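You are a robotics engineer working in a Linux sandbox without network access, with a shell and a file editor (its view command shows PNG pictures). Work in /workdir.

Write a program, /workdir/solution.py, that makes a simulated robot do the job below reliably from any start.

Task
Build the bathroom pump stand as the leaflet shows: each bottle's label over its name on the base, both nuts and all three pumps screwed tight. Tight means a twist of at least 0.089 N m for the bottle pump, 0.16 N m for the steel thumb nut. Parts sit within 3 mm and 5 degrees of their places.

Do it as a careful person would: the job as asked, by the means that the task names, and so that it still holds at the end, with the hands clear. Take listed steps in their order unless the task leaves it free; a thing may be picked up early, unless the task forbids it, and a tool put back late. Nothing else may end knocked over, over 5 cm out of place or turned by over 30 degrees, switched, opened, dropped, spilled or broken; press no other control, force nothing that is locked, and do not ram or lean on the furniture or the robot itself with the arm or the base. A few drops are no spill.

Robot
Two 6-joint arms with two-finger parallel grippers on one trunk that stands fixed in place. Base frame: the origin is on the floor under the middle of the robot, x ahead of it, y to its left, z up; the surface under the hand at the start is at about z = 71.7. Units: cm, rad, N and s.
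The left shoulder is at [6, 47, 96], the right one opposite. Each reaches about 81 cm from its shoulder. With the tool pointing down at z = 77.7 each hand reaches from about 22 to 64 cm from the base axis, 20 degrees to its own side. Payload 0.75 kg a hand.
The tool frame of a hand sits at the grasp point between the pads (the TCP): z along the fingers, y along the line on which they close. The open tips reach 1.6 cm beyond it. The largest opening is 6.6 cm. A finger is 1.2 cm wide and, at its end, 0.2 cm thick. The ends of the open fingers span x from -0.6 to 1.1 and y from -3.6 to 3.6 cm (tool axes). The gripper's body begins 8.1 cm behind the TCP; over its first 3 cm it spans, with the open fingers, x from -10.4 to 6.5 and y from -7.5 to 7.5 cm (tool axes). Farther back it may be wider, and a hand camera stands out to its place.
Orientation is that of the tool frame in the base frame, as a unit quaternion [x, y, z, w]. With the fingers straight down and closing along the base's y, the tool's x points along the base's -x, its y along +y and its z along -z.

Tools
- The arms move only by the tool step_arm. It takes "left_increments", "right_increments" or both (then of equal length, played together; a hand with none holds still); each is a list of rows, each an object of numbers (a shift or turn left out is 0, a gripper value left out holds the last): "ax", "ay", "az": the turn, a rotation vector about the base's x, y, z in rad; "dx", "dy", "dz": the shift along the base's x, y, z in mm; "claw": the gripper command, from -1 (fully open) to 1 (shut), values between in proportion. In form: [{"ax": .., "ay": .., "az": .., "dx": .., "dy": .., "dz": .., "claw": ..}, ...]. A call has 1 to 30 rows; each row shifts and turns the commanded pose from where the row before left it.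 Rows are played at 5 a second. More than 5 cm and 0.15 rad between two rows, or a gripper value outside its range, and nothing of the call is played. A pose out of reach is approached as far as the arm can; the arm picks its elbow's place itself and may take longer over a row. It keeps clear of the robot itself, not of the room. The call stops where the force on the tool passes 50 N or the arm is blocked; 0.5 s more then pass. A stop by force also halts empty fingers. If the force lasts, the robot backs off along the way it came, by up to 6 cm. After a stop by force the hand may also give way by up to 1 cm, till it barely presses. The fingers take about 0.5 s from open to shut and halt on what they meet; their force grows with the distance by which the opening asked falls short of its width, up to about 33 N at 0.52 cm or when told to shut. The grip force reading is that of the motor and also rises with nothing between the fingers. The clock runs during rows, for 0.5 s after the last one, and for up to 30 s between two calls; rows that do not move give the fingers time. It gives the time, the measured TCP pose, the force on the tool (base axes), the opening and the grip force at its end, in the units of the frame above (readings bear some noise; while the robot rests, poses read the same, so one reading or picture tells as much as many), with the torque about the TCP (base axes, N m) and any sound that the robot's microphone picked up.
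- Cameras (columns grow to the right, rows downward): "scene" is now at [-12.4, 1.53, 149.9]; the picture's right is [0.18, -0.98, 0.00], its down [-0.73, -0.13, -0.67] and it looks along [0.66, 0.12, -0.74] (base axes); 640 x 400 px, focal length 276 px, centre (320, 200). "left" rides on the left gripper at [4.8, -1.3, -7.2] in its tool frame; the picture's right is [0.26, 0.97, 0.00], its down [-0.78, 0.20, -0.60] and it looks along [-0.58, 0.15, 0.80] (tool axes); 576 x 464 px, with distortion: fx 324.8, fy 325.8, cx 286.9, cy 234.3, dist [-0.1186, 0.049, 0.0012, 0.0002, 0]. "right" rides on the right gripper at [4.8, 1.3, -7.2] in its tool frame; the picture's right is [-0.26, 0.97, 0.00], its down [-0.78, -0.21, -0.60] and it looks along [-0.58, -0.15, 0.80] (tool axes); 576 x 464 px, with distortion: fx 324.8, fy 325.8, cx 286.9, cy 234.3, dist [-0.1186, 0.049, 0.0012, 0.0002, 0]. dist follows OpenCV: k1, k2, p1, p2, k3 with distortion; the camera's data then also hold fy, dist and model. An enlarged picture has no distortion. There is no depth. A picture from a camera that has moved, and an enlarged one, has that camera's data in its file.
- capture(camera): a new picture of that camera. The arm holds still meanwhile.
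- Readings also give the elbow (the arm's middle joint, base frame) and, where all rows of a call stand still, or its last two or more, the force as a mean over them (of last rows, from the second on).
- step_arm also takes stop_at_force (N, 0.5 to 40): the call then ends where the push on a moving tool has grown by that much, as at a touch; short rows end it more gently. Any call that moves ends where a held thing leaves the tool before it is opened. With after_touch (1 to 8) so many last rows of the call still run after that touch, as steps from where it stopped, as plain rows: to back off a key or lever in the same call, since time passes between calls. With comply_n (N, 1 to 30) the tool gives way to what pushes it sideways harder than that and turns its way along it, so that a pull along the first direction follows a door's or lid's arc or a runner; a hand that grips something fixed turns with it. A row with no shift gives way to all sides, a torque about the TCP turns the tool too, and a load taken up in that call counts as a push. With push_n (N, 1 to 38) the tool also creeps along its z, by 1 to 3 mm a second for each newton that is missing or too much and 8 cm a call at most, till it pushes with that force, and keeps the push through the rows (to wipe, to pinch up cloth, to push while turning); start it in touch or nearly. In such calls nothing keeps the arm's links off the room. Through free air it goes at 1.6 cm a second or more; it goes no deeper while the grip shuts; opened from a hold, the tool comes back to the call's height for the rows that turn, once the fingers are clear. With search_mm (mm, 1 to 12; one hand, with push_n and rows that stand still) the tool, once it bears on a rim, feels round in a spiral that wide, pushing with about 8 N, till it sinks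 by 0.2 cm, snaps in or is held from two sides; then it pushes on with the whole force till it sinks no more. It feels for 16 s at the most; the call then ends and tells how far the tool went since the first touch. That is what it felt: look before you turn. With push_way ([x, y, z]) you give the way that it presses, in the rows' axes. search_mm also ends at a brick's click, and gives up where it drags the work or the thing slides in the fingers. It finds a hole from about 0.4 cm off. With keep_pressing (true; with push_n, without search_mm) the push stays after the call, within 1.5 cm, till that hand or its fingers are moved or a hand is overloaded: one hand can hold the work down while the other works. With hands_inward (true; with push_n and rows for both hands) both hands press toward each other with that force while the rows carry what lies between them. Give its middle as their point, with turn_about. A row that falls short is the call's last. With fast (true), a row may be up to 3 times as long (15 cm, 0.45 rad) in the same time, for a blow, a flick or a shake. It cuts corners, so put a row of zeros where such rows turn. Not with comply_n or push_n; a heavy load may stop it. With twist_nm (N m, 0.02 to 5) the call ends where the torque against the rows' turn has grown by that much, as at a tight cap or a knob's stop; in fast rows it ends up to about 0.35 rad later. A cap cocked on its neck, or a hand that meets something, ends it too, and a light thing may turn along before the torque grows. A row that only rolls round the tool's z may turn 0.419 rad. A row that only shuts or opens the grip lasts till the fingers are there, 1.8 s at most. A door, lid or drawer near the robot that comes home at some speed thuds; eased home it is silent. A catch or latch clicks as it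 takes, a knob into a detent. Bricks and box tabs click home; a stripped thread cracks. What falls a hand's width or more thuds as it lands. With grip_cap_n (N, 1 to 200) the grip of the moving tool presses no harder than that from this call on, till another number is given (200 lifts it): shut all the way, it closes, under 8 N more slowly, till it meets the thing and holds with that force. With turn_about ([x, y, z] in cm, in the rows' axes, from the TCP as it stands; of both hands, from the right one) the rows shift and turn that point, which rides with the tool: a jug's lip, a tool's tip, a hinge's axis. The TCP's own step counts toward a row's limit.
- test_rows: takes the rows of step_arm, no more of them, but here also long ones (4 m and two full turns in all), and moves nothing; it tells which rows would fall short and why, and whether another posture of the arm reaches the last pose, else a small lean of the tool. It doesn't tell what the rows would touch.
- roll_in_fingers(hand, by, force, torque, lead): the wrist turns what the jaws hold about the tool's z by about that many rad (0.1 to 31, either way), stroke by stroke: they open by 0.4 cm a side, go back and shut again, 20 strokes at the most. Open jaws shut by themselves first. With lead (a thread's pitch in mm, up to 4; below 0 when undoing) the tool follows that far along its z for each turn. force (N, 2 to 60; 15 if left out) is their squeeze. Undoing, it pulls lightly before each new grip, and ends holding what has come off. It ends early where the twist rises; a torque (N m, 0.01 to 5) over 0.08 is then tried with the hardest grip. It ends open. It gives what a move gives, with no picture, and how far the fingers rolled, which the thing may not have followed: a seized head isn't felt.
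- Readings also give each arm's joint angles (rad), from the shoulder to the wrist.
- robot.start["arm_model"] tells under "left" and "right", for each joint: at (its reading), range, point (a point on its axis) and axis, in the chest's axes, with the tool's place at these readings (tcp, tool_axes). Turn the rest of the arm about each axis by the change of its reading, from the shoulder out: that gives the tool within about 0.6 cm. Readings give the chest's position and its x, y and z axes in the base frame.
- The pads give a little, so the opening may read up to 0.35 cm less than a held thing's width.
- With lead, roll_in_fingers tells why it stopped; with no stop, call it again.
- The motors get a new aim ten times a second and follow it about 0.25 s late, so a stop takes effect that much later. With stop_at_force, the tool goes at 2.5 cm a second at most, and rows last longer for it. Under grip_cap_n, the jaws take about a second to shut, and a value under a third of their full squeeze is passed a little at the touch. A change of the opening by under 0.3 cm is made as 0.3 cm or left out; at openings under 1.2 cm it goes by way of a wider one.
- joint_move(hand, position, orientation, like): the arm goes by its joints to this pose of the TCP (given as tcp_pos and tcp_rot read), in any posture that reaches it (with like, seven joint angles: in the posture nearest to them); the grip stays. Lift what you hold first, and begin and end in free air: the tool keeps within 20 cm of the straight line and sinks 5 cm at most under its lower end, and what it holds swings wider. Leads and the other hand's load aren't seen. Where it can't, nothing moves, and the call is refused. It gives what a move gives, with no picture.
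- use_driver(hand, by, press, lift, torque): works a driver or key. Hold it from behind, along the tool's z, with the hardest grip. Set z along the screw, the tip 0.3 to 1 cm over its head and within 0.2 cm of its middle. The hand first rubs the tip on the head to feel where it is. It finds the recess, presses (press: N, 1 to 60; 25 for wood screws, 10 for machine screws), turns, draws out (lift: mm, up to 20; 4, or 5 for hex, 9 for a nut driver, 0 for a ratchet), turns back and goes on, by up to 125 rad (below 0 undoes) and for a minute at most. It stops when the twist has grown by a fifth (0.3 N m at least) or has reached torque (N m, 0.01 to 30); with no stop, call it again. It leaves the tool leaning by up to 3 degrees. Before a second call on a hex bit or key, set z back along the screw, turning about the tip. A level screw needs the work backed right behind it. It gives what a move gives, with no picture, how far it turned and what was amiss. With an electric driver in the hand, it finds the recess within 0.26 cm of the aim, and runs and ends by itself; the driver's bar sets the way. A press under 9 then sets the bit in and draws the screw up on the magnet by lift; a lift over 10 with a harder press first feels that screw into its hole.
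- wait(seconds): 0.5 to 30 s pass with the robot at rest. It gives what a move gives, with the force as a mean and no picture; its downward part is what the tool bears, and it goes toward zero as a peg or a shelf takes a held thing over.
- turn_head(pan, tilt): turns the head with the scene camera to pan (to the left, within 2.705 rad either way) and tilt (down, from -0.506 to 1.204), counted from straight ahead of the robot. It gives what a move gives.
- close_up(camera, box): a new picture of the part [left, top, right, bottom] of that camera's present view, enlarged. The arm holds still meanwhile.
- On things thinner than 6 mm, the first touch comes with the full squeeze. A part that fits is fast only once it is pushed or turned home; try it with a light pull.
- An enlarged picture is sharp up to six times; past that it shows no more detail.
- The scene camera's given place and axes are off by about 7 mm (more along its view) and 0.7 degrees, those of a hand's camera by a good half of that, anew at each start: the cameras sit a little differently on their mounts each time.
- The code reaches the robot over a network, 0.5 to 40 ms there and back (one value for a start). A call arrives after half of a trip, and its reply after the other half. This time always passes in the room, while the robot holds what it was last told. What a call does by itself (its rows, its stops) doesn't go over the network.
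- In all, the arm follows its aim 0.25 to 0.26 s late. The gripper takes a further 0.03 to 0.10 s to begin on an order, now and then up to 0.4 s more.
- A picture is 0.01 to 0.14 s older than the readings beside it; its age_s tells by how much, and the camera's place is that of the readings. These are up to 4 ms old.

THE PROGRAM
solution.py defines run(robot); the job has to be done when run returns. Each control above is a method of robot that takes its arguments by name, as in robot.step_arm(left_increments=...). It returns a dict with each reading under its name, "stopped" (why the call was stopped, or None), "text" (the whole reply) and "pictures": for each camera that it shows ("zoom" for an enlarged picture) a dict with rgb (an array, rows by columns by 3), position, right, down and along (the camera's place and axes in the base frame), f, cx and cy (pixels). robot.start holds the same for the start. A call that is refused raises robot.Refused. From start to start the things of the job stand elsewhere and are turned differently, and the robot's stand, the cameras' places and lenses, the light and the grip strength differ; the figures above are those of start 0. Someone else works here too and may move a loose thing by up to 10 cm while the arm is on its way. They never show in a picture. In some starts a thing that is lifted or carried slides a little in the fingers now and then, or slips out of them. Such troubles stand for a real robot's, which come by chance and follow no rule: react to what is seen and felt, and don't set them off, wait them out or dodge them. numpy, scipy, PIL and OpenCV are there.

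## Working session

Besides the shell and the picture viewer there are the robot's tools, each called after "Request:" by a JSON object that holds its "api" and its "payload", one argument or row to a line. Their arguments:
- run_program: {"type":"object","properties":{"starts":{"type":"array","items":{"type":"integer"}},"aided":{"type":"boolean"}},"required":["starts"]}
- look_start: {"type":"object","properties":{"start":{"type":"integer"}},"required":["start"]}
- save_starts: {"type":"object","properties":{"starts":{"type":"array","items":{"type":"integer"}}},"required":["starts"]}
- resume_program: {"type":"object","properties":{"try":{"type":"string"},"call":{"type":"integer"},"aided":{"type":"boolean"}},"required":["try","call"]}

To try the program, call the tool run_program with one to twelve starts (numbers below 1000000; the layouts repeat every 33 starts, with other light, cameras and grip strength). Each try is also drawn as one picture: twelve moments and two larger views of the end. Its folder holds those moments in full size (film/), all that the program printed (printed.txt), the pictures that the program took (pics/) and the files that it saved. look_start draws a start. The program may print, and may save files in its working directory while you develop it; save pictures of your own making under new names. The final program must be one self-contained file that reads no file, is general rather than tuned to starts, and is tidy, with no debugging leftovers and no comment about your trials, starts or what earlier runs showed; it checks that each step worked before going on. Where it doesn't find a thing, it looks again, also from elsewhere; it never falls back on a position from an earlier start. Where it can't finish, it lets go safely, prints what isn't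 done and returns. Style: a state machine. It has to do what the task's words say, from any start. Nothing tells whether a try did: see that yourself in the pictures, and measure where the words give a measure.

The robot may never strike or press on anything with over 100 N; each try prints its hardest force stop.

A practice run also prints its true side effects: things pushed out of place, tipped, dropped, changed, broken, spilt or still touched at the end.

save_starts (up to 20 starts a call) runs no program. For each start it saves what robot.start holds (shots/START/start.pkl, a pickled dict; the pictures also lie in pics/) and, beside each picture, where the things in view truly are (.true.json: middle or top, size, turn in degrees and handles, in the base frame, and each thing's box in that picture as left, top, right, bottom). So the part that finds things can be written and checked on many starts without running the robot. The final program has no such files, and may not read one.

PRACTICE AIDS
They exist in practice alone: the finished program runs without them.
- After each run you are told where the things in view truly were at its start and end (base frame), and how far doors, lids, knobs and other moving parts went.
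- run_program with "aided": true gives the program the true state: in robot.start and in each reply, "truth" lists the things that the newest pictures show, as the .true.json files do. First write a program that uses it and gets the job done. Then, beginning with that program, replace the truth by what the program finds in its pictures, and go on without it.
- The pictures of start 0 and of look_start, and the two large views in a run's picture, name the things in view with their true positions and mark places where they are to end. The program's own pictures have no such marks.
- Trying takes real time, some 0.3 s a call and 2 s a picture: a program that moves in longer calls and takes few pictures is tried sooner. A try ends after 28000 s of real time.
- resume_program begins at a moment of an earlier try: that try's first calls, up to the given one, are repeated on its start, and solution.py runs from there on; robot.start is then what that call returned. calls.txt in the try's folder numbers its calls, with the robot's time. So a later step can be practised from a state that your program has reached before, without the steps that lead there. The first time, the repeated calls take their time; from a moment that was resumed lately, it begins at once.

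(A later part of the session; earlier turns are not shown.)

```bash
cd /workdir && cat src/i_job.py
```

```text
# ---------------------------------------------------------------------------------------------
# The job, as a state machine
# ---------------------------------------------------------------------------------------------

State = enum.Enum("State", "START CALIBRATE REVIEW CHOOSE EXPLORE EXAMINE SHOVE GRASP CARRY SEAT SET_DOWN "
                           "RELEASE GRIP LIFT TURN RECOVER PUT_BACK INSPECT GIVE_UP FINISH END")

# A narrow place on a part's way into the stand: the z of the part's end that has to enter it, and
# the heights over the slot at which the part is aimed, to which it is led, and below which it is in.
Gate = collections.namedtuple("Gate", "end above into within")
GATES = {"bottle": [Gate(0, 2.3, 0.5, 1.05), Gate(0, 1.0, -0.3, 0.45)],
         "plate": [Gate(0, 2.75, 1.5, 2.0), Gate(0, 2.0, 0.8, 1.3), Gate(0, 1.0, -0.3, 0.45)],
         "nut": [Gate(0, 1.2, -0.1, 0.5)],
         "pump": [Gate(TUBE_END, 10.9, 9.3, 9.85), Gate(TUBE_END, 9.2, 7.6, 8.2), Gate(-2.2, 3.3, 1.7, 2.3),
                  Gate(0, 1.2, -0.3, 0.45)]}
LEEWAYS = {"bottle": np.array([0.02, 0.02, 0.2, 0.03, 0.03, 0.012]),
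           "plate": np.array([0.02, 0.02, 0.2, 0.02, 0.02, 0.004]),
           "nut": np.array([0.02, 0.02, 0.15, 0.03, 0.03, 0.04]),
           "pump": np.array([0.03, 0.03, 0.2, 0.015, 0.015, 0.02]),
           "holder": np.array([0.1, 0.1, 0.15, 0.012, 0.012, 0.03])}

# A thread: the z of its seat, its pitch, the turn that it takes at least, the twist that counts as
# tight and the one that is aimed at; the height, width, force and directions of the grip.
Thread = collections.namedtuple("Thread", "seat pitch run tight aim height width force closings")
THREADS = {"nut": Thread(NUT_SEAT, 0.1, 34.0, 0.16, 0.26, 2.05, 2 * NUT_RADIUS, 200, np.arange(24) * PI / 12),
           "pump": Thread(PUMP_SEAT, 0.4, 10.5, 0.089, 0.18, 2.35, 2 * COLLAR_RADIUS, 21, (-PI / 2, PI / 2))}
POST_GRIP = THREADS["nut"]._replace(height=-0.7, width=1.18)
# A pump is tight after two full turns and this much more.
SPOUT_LEAD = 0.03


def anywhere(_):
    return True


def first(results):
    return next(filter(None, results), None)


class Job:
    """Each state is a method that does one step, checks it, and gives the next state."""

    def __init__(self, robot):
        self.rig = Rig(robot)
        self.world = World(self.rig.arms[0].shoulder[2])
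        self.planner = Planner(self.rig.arms, self.world)
        self.driver = Driver(self.rig, self.planner)
        self.eyes = Eyes(self.rig, self.world, self.driver)
        self.thing = self.pick = self.place = self.aside = None
        self.span, self.offset = (0, 0), EYE
        self.tries = collections.Counter()
        self.calibrated = self.given_up = False

    def run(self, state=State.START):
        while state is not State.END:
            self.tries[state] += 1
            try:
                state = getattr(self, state.name.lower())()
            except (Mishap, self.rig.robot.Refused) as trouble:
                print(f"{state.name.lower()}: {trouble}")
                state = State.RECOVER

    def start(self):
        """Takes the arms out of the scene camera's sight."""
        for arm in self.rig.arms:
            self.driver.park(arm)
        self.eyes.turn_head(0.95 if self.tries[State.START] % 2 else 1.05)
        return State.CALIBRATE if self.tries[State.START] < 5 else State.GIVE_UP

    def calibrate(self):
        world = self.world
        large = [world.leaflet, world.holder, world.base, world.plate] + world.bottles
        for thing in large:
            thing.lose()
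        self.eyes.find(self.eyes.survey(), large)
        for _ in range(4):
            if world.base.pose is None:
                self.eyes.explore(world.base)
        self.calibrated = world.base.pose is not None and self.eyes.calibrate()
        return State.REVIEW if self.calibrated else State.START

    def review(self):
        self.eyes.review()
        return State.CHOOSE

    def choose(self):
        """Picks what to do next, keeping to the leaflet's order."""
        world = self.world
        step = next(([t for t in step if not t.done] for step in world.steps if not all(t.done for t in step)), [])
        if self.given_up or not step:
            step = [world.holder] if world.holder_away else []
        if not step:
            return State.FINISH if self.given_up else State.INSPECT
        lost = [t for t in [world.base] + step + [world.holder] + world.parts if t.pose is None]
        curious = lost and self.tries[State.EXPLORE] < (20 if world.holder in lost else 8)
        if world.base in lost or curious and lost[0] not in world.nuts + world.pumps:
            return self._seek(lost[0])
        if self.tries[State.CHOOSE] > 250:
            return State.GIVE_UP
        self.thing = next((t for t in step if t.slot is not None), None)
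        if self.thing:
            return State.GRIP
        strangers = [t for t in world.loose + [world.holder] if t.solid and not t.examined]
        if strangers and not self.given_up:
            hands = [arm.tool[:3, 3] for arm in self.rig.arms]
            self.thing = min(strangers, key=lambda t: norm(hands - t.pose[:3, 3], axis=1).min())
            return State.EXAMINE
        if curious:
            return self._seek(lost[self.tries[State.EXPLORE] % len(lost)])
        if not world.mounted and world.deck_gap < 1.3 and self.tries[State.SHOVE] < 2:
            return State.SHOVE
        if step[0] in world.bottles:
            state = self._sort_bottles(step) or self._make_room()
            if state:
                return state
        known = sorted((t for t in step if t.solid), key=lambda t: norm(t.pose[:3, 3] - world.base.pose[:3, 3]))
        for bold in (False, True):
            state = first(self._fetch(thing, bold=bold) for thing in known) or self._clear_for(known, bold)
            if state:
                return state
        if len(known) < len(step):
            return self._seek(lost[0])
        self.tries[State.CHOOSE, known[0]] += 1
        if self.tries[State.CHOOSE, known[0]] > 2:
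            return State.GIVE_UP
        for arm in self.rig.arms:
            self.driver.park(arm)
        self.eyes.refute(known[0])
        return State.REVIEW

    def _seek(self, thing):
        self.thing = thing
        return State.EXPLORE if self.tries[State.EXPLORE] < 45 else State.GIVE_UP

    def _sort_bottles(self, bottles):
        """Tells the loose bottles apart by their colours, once all are found."""
        for bottle in bottles:
            if bottle.pose is None:
                return self._seek(bottle)
        for bottle, found in zip(bottles, sorted((dict(vars(b)) for b in bottles), key=lambda b: b["warmth"])):
            vars(bottle).update(found, name=bottle.name)
        return None

    def _make_room(self):
        """Takes away the small parts that the growing stand would put out of reach."""
        world = self.world
        for thing in world.nuts + world.pumps:
            if thing.solid and thing.solid.gap(world.base.solid, 14) < 14 and not self._stays_in_reach(thing, thing.pose):
                state = self._fetch(thing, functools.partial(self._stays_in_reach, thing)) or self._clear_for([thing])
                if state:
                    return state
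        return None

    def _stays_in_reach(self, thing, where):
        others = [t for t in self.world.loose + [self.world.holder] if t is not thing]
        with self.world.supposing([(thing, where)], others, finished=thing in self.world.nuts + self.world.pumps):
            return self.planner.can_take(thing)

    def _fetch(self, thing, aside=None, bold=False):
        """Plans to bring a thing to its slot, or to a place that aside accepts; gives the state to go on with."""
        if thing.moves > 7:
            return None
        if not thing.front_known:
            aside = aside or (lambda where: where[2, 2] > 0.9)
        route = self.planner.route(thing, aside=aside, bold=bold)
        if route:
            self.thing, self.aside, (self.pick, self.place) = thing, aside, route
        return route and State.GRASP

    def _clear_for(self, things, bold=False, depth=2):
        """Plans to move something that keeps the hands from one of these things."""
        def frees(thing, blocker, others, where):
            with self.world.supposing([(blocker, where)], others):
                free = self.planner.can_take(thing)
            return free and self._stays_in_reach(blocker, where)

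        stuck = []
        for thing in things:
            blockers = self.planner.blockers(thing)
            for blocker in blockers:
                others = [t for t in blockers if t is not blocker]
                state = self._fetch(blocker, functools.partial(frees, thing, blocker, others), bold)
                if state:
                    return state
            stuck += [t for t in blockers if t not in stuck + things]
        return self._clear_for(stuck, bold, depth - 1) if stuck and depth else None

    def explore(self):
        """Seeks a lost thing: by turns with the arms out of the scene camera's sight, and with a hand."""
        if self.tries[State.EXPLORE] % 9 == 0:
            self.eyes.refuted.clear()
            return State.RECOVER
        self.eyes.explore(self.thing)
        return State.CHOOSE

    def examine(self):
        thing, world = self.thing, self.world
        self.eyes.examine(thing)
        if thing.pose is None:
            raise Mishap(f"the {thing.kind.name} isn't where it was thought")
        slot = world.slot_at(thing, thing.pose) if thing in world.parts else None
        if slot is not None:
            world.mount(thing, slot)
        return State.CHOOSE

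    def shove(self):
        """Draws the empty base by its nearer post away from the robot's deck, which the plate would touch."""
        world, post = self.world, Thing("nut")
        world.mount(post, shift(-POST_X * np.sign(world.base.pose[0, 0]), 0, NUT_SEAT))
        found = self.planner.stroke(post, POST_GRIP, [0], 0)
        if not found:
            return State.CHOOSE
        (arm, grasp, _, _, opening, way, *_), pull = found[0], np.array([min(3 - world.deck_gap, 3.5), 0, 0])
        self.driver.get_clear(arm)
        arm.set_opening(opening)
        self.driver.travel(arm, arm.solve(pose(way[-1]) @ post.pose @ grasp.tool))
        self.eyes.see_stand(arm, post.pose)
        self.driver.reach(arm, world.base.pose @ post.slot @ grasp.tool, way)
        for other in [t for t in world.loose + [world.holder] if t.solid and t.solid.gap(world.base.solid, 4) < 4]:
            other.examined = False
        arm.set_opening(0, grip_cap_n=200)
        start = arm.tool
        arm.follow(arm.line(start, pose(pull) @ start, 0.3), free=False)
        world.move(world.base, pose(arm.tool[:3, 3] - start[:3, 3]) @ world.base.pose)
        arm.relax()
        arm.set_opening(opening)
        self.driver.park(arm)
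        world.base.lose()
        return State.REVIEW

    def grasp(self):
        thing, (arm, grasp, _, _, opening, empty_way, loaded_way, _) = self.thing, self.pick
        self.driver.get_clear(arm)
        arm.set_opening(opening)
        self.driver.travel(arm, arm.solve(pose(empty_way[-1]) @ thing.pose @ grasp.tool))
        if not self.eyes.adjust(thing, [self.eyes.hand(arm, thing.solid.points)], (0.25, 0.25, 0.06, 0.015, 0.015, 0.03)):
            self.tries[State.GRASP, thing] += 1
            if self.tries[State.GRASP, thing] % 3:
                thing.doubt()
                raise Mishap(f"the {thing.name} isn't where it was")
        if thing is self.world.holder and self.world.holder_home is None:
            self.world.holder_home = thing.pose
        thing.moves += 1
        for other in [t for t in self.world.loose if t.solid.gap(thing.solid, 1.5) < 1.5]:
            other.examined = False
        self.driver.reach(arm, thing.pose @ grasp.tool, empty_way)
        self._take_hold()
        self.driver.pass_through(arm, arm.tool, loaded_way)
        return State.CARRY

    def _take_hold(self):
        thing, arm, grasp = self.thing, self.pick.arm, self.pick.grasp
        held = grasp._replace(tool=inv(thing.pose) @ arm.tool)
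        arm.set_opening(0, grip_cap_n=200)
        if not -0.45 < arm.opening - grasp.width < 0.25 or arm.opening < 0.08:
            arm.set_opening(self.pick.opening)
            raise Mishap(f"the fingers didn't close on the {thing.name}")
        arm.load = Load(thing, held, self.world.body(thing), thing.pose)

    def _replan(self, arm):
        """Looks at the load, and plans its place anew if it sits otherwise than planned; tells if it did."""
        self.eyes.see_load(arm)
        if self.place and norm(difference(arm.load.grasp.tool, self.place.grasp.tool) * (1, 1, 1, 5, 5, 5)) < 0.6:
            return False
        route = (self.planner.route(self.thing, arm, self.aside, bold=True)
                 or self.planner.route(self.thing, arm, anywhere, bold=True))
        if not route:
            raise Mishap(f"there is no place for the {self.thing.name}")
        self.place = route[1]
        return True

    def carry(self):
        arm = self.pick.arm
        self._replan(arm)
        where, way = self.place.where, self.place.loaded_way
        for grasp in (arm.load.grasp, self.place.grasp):
            q = arm.solve(pose(way[-1]) @ where @ grasp.tool)
            if q is not None:
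                break
        self.driver.travel(arm, q)
        if self._replan(arm):
            return State.CARRY
        return State.SET_DOWN if self.place.slot is None or self.thing is self.world.holder else State.SEAT

    def set_down(self):
        arm, where, leeway = self.place.arm, self.place.where, LEEWAYS["holder"]
        held = inv(arm.load.grasp.tool)
        self.driver.pass_through(arm, where @ inv(held), self.place.loaded_way[:1])
        arm.steer(held, shift(z=0.5) @ where, leeway, 0.4, 3)
        if arm.press(held, shift(z=-0.1) @ where, leeway)[2, 3] > where[2, 3] + 0.6:
            raise Mishap(f"the {self.thing.name} doesn't reach the table")
        return State.RELEASE

    def seat(self):
        """Leads the part through one narrow place after another; where it hangs, lifts it and aims anew."""
        arm, gates, misses, aimed = self.place.arm, GATES[self.thing.kind.name], 0, False
        self.offset = EYE
        self.eyes.see_stand(arm, self.place.where)
        self.driver.pass_through(arm, self._slot() @ arm.load.grasp.tool, self.place.loaded_way[:1])
        while self._height() > gates[-1].within:
            gate = next(gate for gate in gates if self._height() > gate.within)
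            if not aimed:
                self._aim(gate)
            aimed = self._lower(gate.end, gate.into) < gate.within or (misses % 3 == 2 and self._feel_in() < gate.within)
            if not aimed:
                misses += 1
                self._lower(gate.end, gate.above + 0.6)
                arm.take_stock()
                if misses > 11:
                    raise Mishap(f"the {self.thing.name} doesn't go in")
                self.offset = pose(put(turn_z(2.4 * misses), (0.12 * (misses > 2), 0, 0)))
        if self._height() > 0.2 and self.thing not in self.world.pumps:
            self._lower(0, gates[-1].into)
        return State.RELEASE

    def _slot(self):
        return self.world.base.pose @ self.offset @ self.place.slot

    def _height(self):
        """How high the part in the hand is over its slot."""
        arm = self.place.arm
        return (arm.tool @ inv(arm.load.grasp.tool))[2, 3] - self._slot()[2, 3]

    def _aim(self, gate):
        arm, aim = self.place.arm, shift(z=gate.end + gate.above)
        self.eyes.see_load(arm)
        self.eyes.see_stand(arm, self._slot() @ aim)
        arm.steer(inv(arm.load.grasp.tool) @ shift(z=gate.end), self._slot() @ aim, LEEWAYS[self.thing.kind.name], 0.08, 5)

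    def _lower(self, end, height):
        arm, leeway = self.place.arm, LEEWAYS[self.thing.kind.name]
        arm.press(inv(arm.load.grasp.tool) @ shift(z=end), self._slot() @ shift(z=end + height), leeway)
        return self._height()

    def _feel_in(self):
        """Lets the hand feel round for the opening under a light push."""
        arm = self.place.arm
        self.rig.call("step_arm", **{arm.side + "_increments": [{"dx": 0.0}] * 2}, push_n=5, search_mm=3,
                      push_way=[0, 0, -1])
        arm.forget_command(-UP)
        return self._height()

    def release(self):
        """Lets go, draws back, and sees whether the thing stays where it was put."""
        thing, world, arm = self.thing, self.world, self.place.arm
        mounts = self.place.slot is not None and thing is not world.holder
        world.move(thing, world.base.pose @ self.place.slot if mounts else self.place.where)
        if mounts and thing in world.pumps:
            thing.set_pose(pose(thing.pose[:3, 3], levelled(arm.tool @ inv(arm.load.grasp.tool))[:3, :3]))
        for other in [thing] + (world.riders() if thing is world.holder else []):
            other.doubt()
        arm.load, thing.twisted = None, 0.0
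        arm.relax()
        arm.set_opening(self.place.opening)
        self.driver.pass_through(arm, arm.tool, self.place.empty_way)
        if not (mounts and self._still_mounted(arm)):
            return State.EXAMINE
        return State.REVIEW if thing.done else State.GRIP

    def _still_mounted(self, arm):
        """Looks at the part on the stand and notes how it sits; tells whether it is in its place."""
        seen = self.eyes.see_mounted(arm, self.thing)
        slot = None if seen is None else self.world.slot_at(self.thing, seen)
        if slot is None:
            self.thing.doubt()
            return False
        self.world.mount(self.thing, slot)
        self.thing.set_pose(pose(seen[:3, 3], self.thing.pose[:3, :3]))
        return True

    def _turns_to_front(self):
        """The turns that would aim the spout of a pump that has to be set on anew; else nothing."""
        thing = self.thing
        turn = wrap(heading(thing.slot[:3, 0]) - SPOUT_LEAD)
        lifts = self.tries[State.LIFT, thing]
        amiss = abs(turn) > (0.05 if lifts < 3 else 0.09) and lifts < 5 and not (thing.twisted or thing.caught)
        return [turn, turn - 2 * PI * np.sign(turn)] if thing in self.world.pumps and (amiss or is_perched(thing.slot)) else []

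    def grip(self):
        """Brings the open fingers down round a nut or a pump's collar."""
        thing, turns = self.thing, self._turns_to_front()
        found = self.planner.stroke(thing, THREADS[thing.kind.name], turns or [2 * PI], 1.6 if turns else 0)
        self.tries[thing] += 1
        if not found or self.tries[thing] > 40:
            thing.caught = True
            return State.GRIP if turns and self.tries[thing] < 40 else State.GIVE_UP
        self.place, self.span = found
        arm, grasp, way = self.place.arm, self.place.grasp, self.place.empty_way
        self.driver.get_clear(arm)
        if abs(arm.opening - self.place.opening) > 0.3:
            arm.set_opening(self.place.opening)
        self.driver.travel(arm, arm.solve(pose(way[-1]) @ thing.pose @ grasp.tool))
        if not self._still_mounted(arm):
            raise Mishap(f"the {thing.name} isn't on its thread")
        if norm(difference(self.place.slot, thing.slot)[3:]) > 0.2 or bool(turns) != bool(self._turns_to_front()):
            return State.GRIP
        if not turns and (arm.idle_torque is None or not thing.twisted):
            arm.feel_idling()
        self.place = self.place._replace(where=pose(thing.pose[:3, 3], self.place.where[:3, :3]))
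        self.driver.reach(arm, self.place.where @ grasp.tool, way)
        return State.LIFT if turns else State.TURN

    def lift(self):
        """Lifts a pump's collar off its neck and turns it so that the spout will end at the front."""
        thing, world, arm, turns = self.thing, self.world, self.place.arm, np.array(self._turns_to_front())
        angles = np.clip(turns, *self.span)
        angle = angles[(np.abs(turns - angles) + 0.1 * np.abs(turns)).argmin()]
        x = min(world.pockets, key=lambda pocket: abs(pocket - thing.slot[0, 3]))
        slot = shift(x, 0, PUMP_SEAT + PUMP_TRAVEL) @ turn_z(heading(thing.slot[:3, 0]))
        self.tries[State.LIFT, thing] += 1
        self.pick = self.place = self.place._replace(slot=slot)
        self._take_hold()
        thing.doubt()
        self.offset, stand, thing.caught = EYE, self.eyes.stand_seen, True
        height = self._lower(0, 1.7)
        self.eyes.see_stand(arm, self._slot())
        if height < 0.9 or norm(difference(self.eyes.stand_seen, stand)) > 0.4:
            self._lower(0, 0)
            return State.RELEASE
        thing.caught = False
        arm.take_stock()
        arm.twist(inv(arm.load.grasp.tool), angle)
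        self.place = self.place._replace(slot=slot @ turn_z(-angle), where=self._slot() @ turn_z(-angle))
        return State.SEAT

    def turn(self):
        """One stroke: grips, turns clockwise as far as the wrist goes or till it is tight, and lets go."""
        thing, thread, arm = self.thing, THREADS[self.thing.kind.name], self.place.arm
        held, leeway, forth = inv(self.place.grasp.tool), LEEWAYS["nut"], self.span[1]
        arm.set_opening(0, grip_cap_n=200 if thing.twisted > 1.6 * thread.run else thread.force)
        if abs(arm.opening - thread.width) > 0.35:
            thing.doubt()
            raise Mishap(f"the fingers didn't close on the {thing.name}")
        depth = (0.2 if thing.twisted < thread.run / 2 else 0.05) + thread.pitch * forth / (2 * PI)
        arm.press(held, shift(z=-depth) @ arm.tool @ held, leeway)
        angle, stopped = self._screw(held, forth)
        sunk = min(thing.slot[2, 3] - thread.seat, thread.pitch * angle / (2 * PI))
        self.world.mount(thing, shift(z=-sunk) @ thing.slot @ turn_z(-angle))
        arm.relax()
        arm.set_opening(self.place.opening)
        if thing in self.world.nuts and not stopped and thing.twisted < 1.4 * thread.run:
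            arm.twist(held, -angle)
            arm.take_stock()
            self.place = self.place._replace(where=shift(z=-sunk) @ self.place.where)
            arm.steer(held @ shift(z=1), self.place.where @ shift(z=1), leeway, 0.1, 3)
            return State.TURN
        self.driver.withdraw(arm)
        if not self._still_mounted(arm):
            raise Mishap(f"the {thing.name} has left its thread")
        thing.tight = thing.tight and thing.slot[2, 3] - thread.seat < (0.45 if thing.twisted > thread.run else 0.3)
        if thing.twisted > 3 * thread.run and not thing.tight:
            return State.GIVE_UP
        return State.REVIEW if thing.tight else State.GRIP

    def _screw(self, held, room):
        """Turns in ever smaller steps as the seat comes near; gives the turn, and whether the part has stopped."""
        thing, thread, arm = self.thing, THREADS[self.thing.kind.name], self.place.arm
        twists, angle = [0.0] * 6, 0.0
        while room - angle > 0.05:
            step = min(room - angle, 0.07 if twists[-1] > 0.08 else np.clip(thread.run - thing.twisted, 0.2, 1.2))
            twists.append(arm.twist(held, step) - arm.idle_torque)
            angle, thing.twisted = angle + step, thing.twisted + step
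            reached = min(twists[-2:]) > thread.aim or twists[-1] > thread.aim + 0.06
            if reached or min(twists[-6:]) > 0.1 or arm.opening < thread.width - 0.35:
                thing.tight = reached or np.mean(sorted(twists)[-3:]) > thread.tight + 0.05
                return angle, True
        return angle, False

    def recover(self):
        """After a mishap: tries again with what is held, or puts it down; takes empty hands out of the way."""
        for arm in self.rig.arms:
            if arm.holds and self.thing in self.world.pumps and self._is_in_bottle(arm):
                return State.RELEASE
            if arm.holds:
                self.tries[self.thing, self.thing.moves] += 1
                tries = self.tries[self.thing, self.thing.moves]
                if tries < 3:
                    self.driver.get_clear(arm)
                    self.world.move(self.thing, arm.tool @ inv(arm.load.grasp.tool))
                    self.eyes.review()
                    self.place, self.aside = None, self.aside or (anywhere if tries > 1 else None)
                    if self.world.base.solid and (tries == 1 or self.thing is not self.world.plate):
                        return State.CARRY
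                if tries < 6:
                    return State.PUT_BACK
            if arm.load:
                arm.load = None
                self.thing.lose()
            if arm.opening < FULL_OPENING - 0.3 and self.rig.reply[arm.side + "_grip_force"] > 5:
                arm.set_opening(arm.opening + 1.2)
        if self.tries[State.RECOVER] > 60:
            return State.FINISH
        for arm in self.rig.arms:
            self.driver.park(arm)
        return State.REVIEW if self.calibrated else State.START

    def _is_in_bottle(self, arm):
        aimed = self.place and self.place.slot is not None and self.world.base.solid
        return aimed and self.world.on_stand(arm.tool @ inv(arm.load.grasp.tool)) and self._height() < 2.3

    def put_back(self):
        """Takes the hand back to where it gripped, and as far down as its load allows."""
        arm, way = self.pick.arm, self.pick.loaded_way
        where = self.pick.where @ self.pick.grasp.tool @ inv(arm.load.grasp.tool)
        sag = arm.load.body.at(self.pick.where).low[2] - arm.load.body.at(where).low[2]
        self.place = self.pick._replace(where=shift(z=max(sag, 0)) @ where, slot=None)
        tool = self.place.where @ arm.load.grasp.tool
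        self.driver.travel(arm, arm.solve(pose(way[-1]) @ tool))
        self.driver.pass_through(arm, tool, [way[0], 0.1 * UP])
        return State.RELEASE

    def inspect(self):
        """With the hands clear, sees whether every part is still in its place."""
        for arm in self.rig.arms:
            self.driver.park(arm)
        self.eyes.review()
        for thing in self.eyes.misplaced() if self.world.base.solid else []:
            self.tries[State.INSPECT, thing] += 1
            if self.tries[State.INSPECT, thing] < 2:
                thing.doubt()
        finished = all(t.done for t in self.world.parts) and not self.world.holder_away
        return State.FINISH if finished else State.CHOOSE

    def give_up(self):
        if self.given_up or not self.calibrated:
            return State.FINISH
        self.given_up = True
        return State.CHOOSE

    def finish(self):
        for arm in self.rig.arms:
            with contextlib.suppress(Mishap, self.rig.robot.Refused):
                self.driver.park(arm)
        undone = [f"the {t.name} isn't {'in place' if t.slot is None else 'tight'}" for t in self.world.parts if not t.done]
        if self.world.holder_away:
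            undone.append("the holder isn't back in its place")
        print("Not done: " + "; ".join(undone) if undone else "The pump stand is built.")
        return State.END


def run(robot):
    Job(robot).run()
```

```bash
cd /workdir && cat src/g_plan.py
```

```text
# ---------------------------------------------------------------------------------------------
# Planning grasps and ways
# ---------------------------------------------------------------------------------------------

FREE, TIGHT = 2.0, 0.15
PARK = np.array([-0.9, -0.6, 2.05, 0.0, 1.7, 0.0])
TIP_CORNERS = np.c_[box_corners((-0.15, -0.65, 1.0), (0.87, 0.65, 1.6)), np.ones(8)]
PALM_CORNERS = np.c_[PALM.corners, np.ones(32)]
# The play that the joints need for aiming a part at the stand.
STAND_PLAY = np.array([0.05, 0.07, 0.15, 0.05, 0.05, 0.08, 0.03])
# How far a thing is lifted straight up to come free of the stand.
DRAW = {"bottle": 3.0, "plate": 3.2, "nut": 1.6, "pump": 11.3, "holder": 0.8}

# A grasp: the tool's pose in the thing's frame, the width between the pads, and if it suits the stand.
Grasp = collections.namedtuple("Grasp", "tool width cost mounts", defaults=(0.0, True))
Load = collections.namedtuple("Load", "thing grasp body origin")
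# A visit takes or leaves a thing at a pose. Its two ways are shifts that lead out to free air.
Visit = collections.namedtuple("Visit", "arm grasp where slot opening empty_way loaded_way cost")


def pinches(point, width, depth, closings, leans, cost=0.0, pad=PAD_X, cant=0.0):
    """Grasps round a point, closing across the thing's z and leaning about the line of closing."""
    return [Grasp(pose(point) @ turn_z(2 * PI * k / closings) @ turn_x(cant) @ turn_y(PI + lean)
                  @ shift(-pad, 0, -depth), width, cost + 0.8 * abs(lean) + 12 * abs(cant))
            for k in range(closings) for lean in sorted({s * rad(a) for a in leans for s in (-1, 1)})]


@functools.lru_cache(None)
def grasps_of(name):
    """The grasps of a kind of thing in which the fingers touch it with their pads alone."""
    if name == "bottle":
        found = (pinches((0, 0, 10.2), 2 * BOTTLE_HALF, 0.7, 4, (0, 20, 45, 65, 90))
                 + pinches((0, 0, 12.6), 2 * NECK_RADIUS, 1.0, 24, (0, 20, 40, 55), 0.6))
        found += [grasp._replace(mounts=False) for z, cost in ((6, 1), (2.5, 2))
                  for grasp in pinches((0, 0, z), 2 * BOTTLE_HALF, 0.7, 4, (45, 65, 90, 115, 135), cost)]
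    elif name == "plate":
        found = [grasp for x in (0, -3.1, 3.1, -6, 6) for cant in (0, -0.13, 0.13, -0.26, 0.26)
                 for grasp in pinches((x, 0, 0.25), 4.8, 1.1 - 2.4 * abs(cant), 2, (0, 15, 30, 42), 0.4 * abs(x), cant=cant)]
        found += [grasp for x in (0, -3.1, 3.1) for grasp in pinches((x, 0, 0.4), 4.8, 1.37, 2, (0,), 4 + abs(x))]
    elif name == "holder":
        found = [grasp for x in (0, -2, 2, -4, 4) for cant in (0, -0.15, 0.15)
                 for grasp in pinches((x, 0, 10.3), 5.0, 0.7 - 2.5 * abs(cant), 2, (0, 15, 30, 45), 0.6 * abs(x), cant=cant)]
        found += [grasp for x in (-10.65, 10.65) for grasp in pinches((x, 0, 5), 5.0, 0.7, 2, (60, 90, 120), 2)
                  if grasp.tool[0, 2] * x < 0]
    elif name == "nut":
        found = (pinches((0, 0, 0.9), 2 * NUT_RADIUS, 1.0, 24, (0,), pad=0)
                 + pinches((0, 0, 0.95), 2 * NUT_RADIUS, 1.1, 24, (20, 40, 55), 0.3))
        found += [grasp._replace(mounts=False) for grasp in pinches((0, 0, 0.6), 2 * NUT_RADIUS, 1.2, 12, (140, 180))]
    else:
        found = pinches((0, 0, 0.8), 2 * COLLAR_RADIUS, 1.0, 24, (105, 120, 140), -1)
        for z, width, cost in ((-1.25, 1.12, 1), (-4.5, 0.44, 3), (-8, 0.44, 4)):
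            found += pinches((0, 0, z), width, 1.0, 24, (40, 65, 90, 115, 140), cost)
        found += [Grasp(turn @ shift(1.15, 0, 0.8) @ turn_y(-PI / 2) @ turn_z(s * PI / 2) @ shift(-PAD_X, 0, -1.2),
                        COLLAR_TOP, 3.5) for turn in turned(EYE, 2 * PI, PI / 12) for s in (-1, 1)]
        found = [grasp._replace(mounts=False) for grasp in found]
        found += pinches((0, 0, 0.8), 2 * COLLAR_RADIUS, 1.0, 24, (30, 45, 60, 75, 90), -0.4)
    body = KINDS[name].shape.solid
    return [g for g in found if fingers_solid(round(g.width + 0.5, 1)).at(g.tool).gap(body, 0.3) > 0.12]


class Planner:
    def __init__(self, arms, world):
        self.arms, self.world = arms, world

    def room(self, arm, q, opening, obstacles, limit=FREE, load=None, floor=None):
        """The least room round the hand, the forearm and the load, up to a limit."""
        parts = list(zip(arm.parts(q, opening), (0, 0.6, 0.8)))
        if load:
            parts.append((load.body.at(arm.forward(q) @ inv(load.grasp.tool)), 0))
        for part, margin in parts:
            height = part.low[2] - margin - (self.world.table if floor is None else floor)
            limit = min(limit, height if height < TIGHT else max(1, height - 1))
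            for obstacle in obstacles:
                limit = min(limit, part.gap(obstacle, max(limit, 0) + margin + 0.01) - margin)
        return limit

    def _walk(self, arm, tool, offsets, opening, obstacles, floor, least, carried):
        """Yields for one shift of the hand after another its room, and if all is free there, till it is barred."""
        joints = arm.inverse(np.array([pose(offset) @ tool for offset in offsets]))
        for offset, q, usable in zip(offsets, joints, arm.passable(joints) & (arm.slack(joints).min(1) > least - 0.12)):
            room = free = self.room(arm, q, opening, obstacles, floor=floor) if usable else -np.inf
            if room < least:
                return
            if carried:
                solid = carried[0].at(pose(offset))
                gaps = np.array([solid.gap(obstacle, FREE) for obstacle in obstacles])
                if (gaps < carried[1]).any():
                    return
                free = min(room, gaps.min(), solid.low[2] - floor - 1)
            yield room, free >= FREE

    def way_out(self, arm, tool, opening, obstacles, floor, least=TIGHT, lift=0.0, carried=None):
        """The shifts that lead the hand up by lift and on to free air, with their cost; or None.

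        carried is the solid in the hand, with the gap that it has to keep from each obstacle.
        """
        setting = opening, obstacles, floor, least
        rise = spaced((0, 0, 0), UP * lift, 0.4 if lift < 1 else 1.2)
        rooms = [room for room, _ in self._walk(arm, tool, rise, *setting, carried if lift < 1 else None)]
        if len(rooms) < len(rise):
            return None
        back, home = -tool[:3, 2], unit((arm.shoulder - tool[:3, 3]) * (1, 1, 0))
        directions = [(0, UP), (0.3, back)] if carried else [(0, back), (0.3, UP)]
        directions.append((0.5, unit(UP + 0.5 * home)))
        if carried or least < 0:
            level = [turn_z(angle)[:3, :3] @ home for angle in rad([0, 30, -30, 60, -60, 90, -90, 135, -135, 180])]
            directions += [(0.8, way) for way in level] + [(1.0, unit(way + 0.7 * UP)) for way in level]
        best = None
        for extra, direction in directions:
            offsets = rise[-1] + np.outer((0.5, 1, 1.6, 2.3, *np.arange(3, 24, 1.3)), direction)
            tightest = min(rooms)
            for offset, (room, free) in zip(offsets, self._walk(arm, tool, offsets, *setting, carried)):
                tightest = min(tightest, room)
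                cost = extra + 3 * max(0, 1 - tightest) ** 2 + 0.02 * norm(offset)
                if best and cost > best[1] - 0.1:
                    break
                if free:
                    best = ([rise[-1], offset] if lift else [offset]), cost
                    break
        return best

    def visit(self, arm, thing, grasp, where, slot=None, bold=False):
        """How the arm gets to and from the thing at this pose, or None. Bold, it may nudge small parts."""
        tool, solid = where @ grasp.tool, self.world.body(thing).at(where)
        small = [t for t in self.world.nuts + self.world.pumps if bold and t.slot is None]
        others, floor = self.world.solids(thing, *small), min(self.world.table, solid.low[2])
        q, least = arm.inverse(tool), 0 if bold else TIGHT
        openings = [min(FULL_OPENING, grasp.width + play) for play in (2.2, 1.4, 0.8)]
        rooms = [self.room(arm, q, opening, others + [solid], floor=floor) for opening in openings]
        opening = openings[int(np.argmax(rooms))]
        empty = max(rooms) >= least and self.way_out(arm, tool, opening, others + [solid], floor, least)
        if not empty:
            return None
        if self.world.on_stand(where):
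            lifts, gaps = [DRAW[thing.kind.name]], 0.6
        else:
            lifts, gaps = [0.8, 0], np.array([solid.gap(other, 0.5) for other in others]) - (0.3 if bold else 0.06)
        for extra, lift in enumerate(lifts):
            loaded = self.way_out(arm, tool, grasp.width, others, floor, least, lift, (solid, gaps))
            if loaded:
                return Visit(arm, grasp, where, slot, opening, empty[0], loaded[0], empty[1] + loaded[1] + extra)
        return None

    def _strains(self, poses, grasps, lift):
        """For each pose, and each grasp by each arm, the strain of being there and a little above."""
        tools, widths, costs, mounts = (np.array(column) for column in zip(*grasps))
        result = np.full((len(poses), len(self.arms), len(grasps)), np.inf)
        for row, where in zip(result, poses):
            placed = where @ tools
            tips = (placed[:, 2] @ TIP_CORNERS.T).min(1) - np.abs(placed[:, 2, 1]) * widths / 2
            fits = np.minimum(tips, (placed[:, 2] @ PALM_CORNERS.T).min(1) - 0.6) > self.world.table - 0.1
            play = STAND_PLAY if self.world.on_stand(where) else 0.03
            if self.world.on_stand(where):
                fits &= mounts
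            both = np.array([placed[fits], shift(z=lift) @ placed[fits]])
            for cells, arm in zip(row, self.arms):
                cells[fits] = arm.strain(arm.inverse(both), play).max(0) + costs[fits]
        return result.reshape(len(poses), -1)

    def can_take(self, thing):
        grasps = grasps_of(thing.kind.name)
        strains = self._strains([thing.pose], grasps, 0.8)[0]
        hands = list(itertools.product(self.arms, grasps))
        return any(self.visit(hands[k][0], thing, hands[k][1], thing.pose) for k in strains.argsort() if strains[k] < 20)

    def blockers(self, thing):
        """The loose things that have to go before this one can be taken, the nearest first."""
        movable = self.world.loose + [self.world.holder]
        gaps = {t: thing.solid.gap(t.solid, 18) for t in movable if t.solid and t is not thing}
        result = sorted((t for t in gaps if gaps[t] < 18), key=lambda t: (t is not self.world.holder, -gaps[t]))
        for spared in [None] + result:
            with self.world.supposing(gone=[t for t in result if t is not spared]):
                free = self.can_take(thing)
            if free:
                result = [t for t in result if t is not spared]
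            elif spared is None:
                return []
        return sorted(result, key=gaps.get)

    def route(self, thing, bearer=None, aside=None, bold=False):
        """The first two visits of the easiest way to bring a thing to its slot, or None.

        It may be put down and taken anew twice on its way. bearer is the arm that already holds
        it. With aside it first has to go to a place on the table that this function accepts.
        """
        grasps = grasps_of(thing.kind.name) + ([bearer.load.grasp] if bearer else [])
        hands = list(itertools.product(self.arms, grasps))
        slots, extra = self.world.slots(thing)
        poses = [[thing.pose], None, [self.world.base.pose @ slot for slot in slots]]
        costs = [self._strains(poses[0], grasps, 0.8), None,
                 self._strains(poses[2], grasps, DRAW[thing.kind.name] + 1) + np.c_[extra]]
        known, accepted = {}, {}
        if bearer:
            costs[0][0] = [0 if arm is bearer and grasp is bearer.load.grasp else np.inf for arm, grasp in hands]
            known[0, 0, costs[0].argmin()] = None
        for stages in ([0, 1, 2], [0, 1]) if aside else ([0, 2], [0, 1, 2], [0, 1, 1, 2]):
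            if 1 in stages and poses[1] is None:
                poses[1], extra = self.world.spots(thing, bearer.load.origin if bearer else thing.pose)
                if not poses[1] or not (bearer or bold or self.can_take(thing)):
                    return None
                costs[1] = self._strains(poses[1], grasps, 3.0) + np.c_[extra]
            shared = np.flatnonzero(sum(np.isfinite(costs[stage]).any(0) for stage in stages) > 1)
            tables = [None if table is None else table[:, shared] for table in costs]
            for _ in range(1200 if len(shared) else 0):
                chain = [(stages[layer], row, k) for layer, row, k in cheapest_chain([tables[s] for s in stages])]
                fresh = [key for key in chain if (*key[:2], shared[key[2]]) not in known]
                if not chain or len(accepted) > 40:
                    break
                if fresh:
                    stage, row, k = min(fresh, key=lambda key: key[0] == 1)
                    arm, grasp = hands[shared[k]]
                    visit = known[stage, row, shared[k]] = self.visit(
                        arm, thing, grasp, poses[stage][row], slots[row] if stage == 2 else None, bold)
                    tables[stage][row, k] += 0.7 * visit.cost - 0.5 if visit else np.inf
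                    costs[stage][row, shared[k]] = tables[stage][row, k]
                    continue
                row = chain[1][1]
                if not aside or accepted.setdefault(row, aside(poses[1][row])):
                    return [known[stage, row, shared[k]] for stage, row, k in chain[:2]]
                apart = norm((np.array(poses[1]) - poses[1][row]) * (8, 8, 8, 1), axis=(1, 2))
                for table in (tables[1], costs[1]):
                    table += np.c_[np.where(apart > 0, 1.5 * np.exp(-apart / 10), np.inf)]
        return None

    def escape(self, arm):
        """The shifts that lead from where the hand is to free air without getting tighter, or None."""
        tool, load = arm.tool, arm.load
        others = self.world.solids(load and load.thing)
        least = min(-0.1, self.room(arm, arm.q, arm.opening, others) - 0.2)
        lift, carried = 0, None
        if load:
            where = tool @ inv(load.grasp.tool)
            solid = load.body.at(where)
            carried = solid, np.array([solid.gap(other, 0.5) for other in others]) - 0.2
            if self.world.on_stand(where):
                seat = self.world.base.pose @ self.world.slots(load.thing)[0][0]
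                lift = max(1, seat[2, 3] + DRAW[load.thing.kind.name] - where[2, 3])
        found = self.way_out(arm, tool, arm.opening, others, self.world.table, least, lift, carried)
        return found and found[0]

    def travel(self, arm, goal, margin=4.0):
        """Joint angles, from the arm's own to the goal, between which it can glide, or None."""
        obstacles, opening = self.world.solids(arm.load and arm.load.thing), arm.opening
        ends = [arm.q, goal]
        places = [arm.forward(q)[:3, 3] for q in ends]
        rooms = [self.room(arm, q, opening, obstacles, margin, arm.load) - 0.4 for q in ends]

        def roomy(q):
            place = arm.forward(q)[:3, 3]
            need = min(margin, *(room + 0.12 * norm(place - end) for room, end in zip(rooms, places)))
            return self.room(arm, q, opening, obstacles, need, arm.load) >= need

        vias = [arm.solve(shift(z=z) @ arm.forward(q)) for q in ends for z in (4, 10)]
        for q, share in itertools.product(ends + [np.mean(ends, 0)], (0.2, 0.5, 1)):
            vias.append(q + share * (np.array([0, -0.45, 1.7, 0, 0, 0]) - q) * (0, 1, 1, 0, 0, 0))
        vias += [np.r_[q[0], -0.45, 1.7, 0, 1.5, q[5] / 2] for q in ends]
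        scatter = np.random.default_rng(0).normal(size=(90, 6)) * np.outer(np.linspace(0.05, 0.3, 90), (1, 1, 1, 2, 2, 2))
        nodes = list(ends)

        @functools.lru_cache(None)
        def open_between(a, b):
            path = arm.sweep(nodes[a], nodes[b], 2.0, 0.12)[:-1]
            return all((arm.slack(q) > -0.05).all() and roomy(q) for k in (0, 2, 1, 3) for q in path[k::4])

        for batch in (vias, np.vstack([q + scatter for q in ends])):
            nodes += [q for q in batch if q is not None and (arm.slack(q) > 0).all() and roomy(q)]
            scaled = np.array(nodes) * (1.5, 1.5, 1, 0.6, 0.6, 0.5)
            path = shortest_open_path(0.3 + norm(scaled[:, None] - scaled, axis=2), open_between)
            if path:
                return [nodes[k] for k in path]
        return None

    def stroke(self, thing, thread, turns, rise):
        """The best grip from above for one of these clockwise turns of a mounted thing, or None.

        Gives a visit, and the least and the most turn that the hand can make from it.
        """
        angles, options, opening = np.arange(-59, 60) * 0.1, [], thread.width + 1.4
        swings = np.array([nudged(thing.pose, np.r_[0, 0, 0, -angle * UP]) for angle in angles])
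        for arm, closing, lean in itertools.product(self.arms, thread.closings, rad([0, -7, 7, -14, 14, -22, 22])):
            tool = shift(z=thread.height - 1) @ turn_z(closing) @ turn_y(PI + lean) @ shift(-PAD_X, 0, -1)
            joints = arm.inverse(swings @ tool)
            strain = np.maximum(arm.strain(joints), arm.strain(arm.inverse(shift(z=rise) @ swings @ tool)))
            if np.isfinite(strain[59]):
                barred = ~np.isfinite(strain) | ~(np.abs(joints - joints[59])[:, 5] < np.abs(angles) + 0.5)
                span = [way * 0.1 * (np.argmax(np.r_[barred[59::way], True]) - 1) for way in (-1, 1)]
                for turn, angle in zip(turns, np.clip(turns, *span)):
                    cost = (25 * abs(lean) + abs(turn - angle) + 0.1 * abs(turn) + strain[59 + int(5 * angle)]
                            + 0.5 * norm(arm.q[:3] - joints[59, :3]))
                    if abs(angle) >= min(0.45, abs(turn)):
                        options.append((cost, arm, Grasp(tool, thread.width), angle, span))
        for _, arm, grasp, angle, span in sorted(options, key=lambda option: option[0])[:12]:
            ways = [self.way_out(arm, swings[k] @ grasp.tool, opening, obstacles, self.world.table)
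                    for k, obstacles in ((59, self.world.solids()), (59 + int(10 * angle), self.world.solids(thing)))]
            if all(ways):
                return Visit(arm, grasp, thing.pose, thing.slot, opening, ways[0][0], [rise * UP], 0), span
        return None

    def viewpoint(self, arm, points, distance, others, wish, margin=3.0):
        """Joint angles from which the hand's camera sees these points well, or None.

        wish gives a cost for each direction toward the camera and each posture.
        """
        middle = points.mean(0)
        sights = np.array([pose(middle) @ turn_z(azimuth) @ turn_y(PI + tilt) @ shift(z=-distance * farther)
                           for farther in (1, 1.3, 1.7) for tilt in rad([14, 30, 46, 60, 70])
                           for azimuth in np.arange(12) * PI / 6 + 6 * tilt])
        eyes = sights[:, :3, 3]
        rolls = np.array([roll @ turn_x(-0.31) @ inv(arm.camera_mount) for roll in turned(EYE, 2 * PI, PI / 8)])
        joints = arm.inverse(sights[:, None] @ rolls)
        moves = np.abs(joints - arm.q) @ (0.3, 0.3, 0.3, 0.15, 0.15, 0.12)
        costs = (0.5 * arm.strain(joints) + np.nan_to_num(moves + wish(unit(eyes - middle)[:, None], joints))
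                 + 2.5 * (norm(eyes - middle, axis=1, keepdims=True) / distance - 1))
        obstacles, tested = self.world.solids(), set()
        for _ in range(600):
            row, column = np.unravel_index(costs.argmin(), costs.shape)
            if costs[row, column] > 30:
                break
            if row not in tested:
                tested.add(row)
                hidden = np.any([solid.hides(points, eyes[row]) for solid in others], 0).mean()
                costs[row] += 6 * hidden if hidden < 0.85 else np.inf
            elif self.room(arm, joints[row, column], arm.opening, obstacles, margin) < margin:
                costs[row, column] = np.inf
            else:
                return joints[row, column]
        return None


def cheapest_chain(tables):
    """Picks a row in each table of costs, and a column that each table shares with the next.

    Gives (table, row, column) for both ends of each such link, or nothing if every chain is barred.
    """
    totals, links = np.zeros(len(tables[0])), []
    for before, after in zip(tables, tables[1:]):
        leaving = totals[:, None] + before
        arriving = leaving.min(0) + after
        totals = arriving.min(1)
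        links.append((leaving.argmin(0), arriving.argmin(1)))
    row, chain = totals.argmin(), []
    if not np.isfinite(totals[row]):
        return []
    for layer, (sources, columns) in reversed(list(enumerate(links))):
        column = columns[row]
        chain = [(layer, sources[column], column), (layer + 1, row, column)] + chain
        row = sources[column]
    return chain


def shortest_open_path(lengths, is_open):
    """The shortest chain of open links from node 0 to node 1, or None."""
    for _ in range(900):
        totals, before = dijkstra(lengths, indices=0, return_predecessors=True)
        if np.isinf(totals[1]):
            break
        path = [1]
        while path[0]:
            path.insert(0, before[path[0]])
        shut = next((link for link in sorted(zip(path, path[1:]), key=min) if not is_open(*link)), None)
        if not shut:
            return path
        lengths[shut] = np.inf
    return None
```

```bash
cd /workdir && cat tools/t.sh; sh tools/t.sh 41.36 60 200 'fit<|lower|twist|steer|press' 200 | tail -70
```

```text
# t.sh RUN.START FROM TO [exclude regex] [width]
r=$(printf "%03d" ${1%.*}); awk -v a=$2 -v b=$3 '$1>=a && $1<=b' /workdir/runs/${r}_start${1#*.}/trace.txt | sed 's/__init__ //; s/  */ /g' | grep -Ev "HOLDER|adjust holder|CHOOSE|PRINT [a-z]|${4:-zzzz}" | cut -c1-${5:-150}
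 60 96 find leaflet(75,-6) holder(51,-29) base? body(59,23) conditioner(76,29) shampoo(49,46) plate(55,4) nut0(38,-43) nut1? pump0(36,-28) pump1? pump2? cpu9
 62 108 find leaflet(75,-6) holder(51,-29) base(34,17) body(59,23) conditioner(76,29) shampoo(49,46) plate(55,4) nut0(38,-43) nut1? pump0(36,-28) pump1? pump2? cpu4
 78 131 update [1.1 2.9 2.4 2.3 1.2 0.7 2.8 1.9] 
 95 158 update [1.1 2.9 2.4 2.3 1.2 0.7 2.8 1.9 0.8 1.3 0.8 0.7 1.1 1.1 1.3 2.5] 
 97 162 calibrate False (33.56,16.98,72.54 y110.9 t0.0) ERR[-0.34 -0.02 0.04] y-70 t0 pockets [ 6.25 0. -6.25] scene d[0.00 0.00 0.00|0.0 0.0 0.0] cpu6
 97 162 START -
 99 163 CALIBRATE -
 105 163 find leaflet(74,-5) holder(50,-29) base? body(49,46) conditioner(59,23) shampoo(76,29) plate(54,4) nut0(38,-43) nut1? pump0(36,-28) pump1? pump2? cpu12
 107 178 find leaflet(74,-5) holder(50,-29) base(34,17) body(49,46) conditioner(59,23) shampoo(76,29) plate(54,4) nut0(38,-43) nut1? pump0(36,-28) pump1? pump2? cpu4
 123 200 update [1.1 2. 0.7 1.9 0.9 0.7 1.4 1.1] 
 140 225 update [1. 2. 0.7 1.9 0.9 0.7 1.4 1.1 0.5 1.9 0.6 1.7 1.2 1.7 1.7 2.2] 
 142 230 calibrate False (33.65,16.96,72.47 y110.9 t0.0) ERR[-0.25 -0.04 -0.03] y-70 t0 pockets [ 6.25 0. -6.25] scene d[0.00 0.00 0.00|0.0 0.0 0.0] cpu5
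 142 230 START -
 144 231 CALIBRATE -
 150 231 find leaflet(73,-6) holder(51,-29) base? body(76,29) conditioner(49,46) shampoo(59,23) plate(55,4) nut0(38,-43) nut1? pump0(36,-28) pump1? pump2? cpu9
 152 244 find leaflet(73,-6) holder(51,-29) base(33,17) body(76,29) conditioner(49,46) shampoo(59,23) plate(55,4) nut0(38,-43) nut1? pump0(36,-28) pump1? pump2? cpu4
 168 266 update [1.8 0.5 0.6 1. 1.5 1.6 0.6 0.8] 
 185 291 update [1.8 0.5 0.6 1. 1.6 1.6 0.6 0.8 0.6 1.5 0.9 1.6 1.9 2.1 1.8 1.4] 
 187 296 calibrate False (33.43,16.97,72.47 y110.8 t0.0) ERR[-0.47 -0.03 -0.03] y-70 t0 pockets [ 6.25 0. -6.25] scene d[0.00 0.00 0.00|0.0 0.0 0.0] cpu5
 187 296 START -
 189 297 GIVE_UP -
 189 297 FINISH -
 189 297 PRINT Not done: the body wash bottle isn't in place; the conditioner bottle isn't in place; the shampoo bottle isn't in place; the plate isn't in place; the nut isn't in place; the nut isn't 
```

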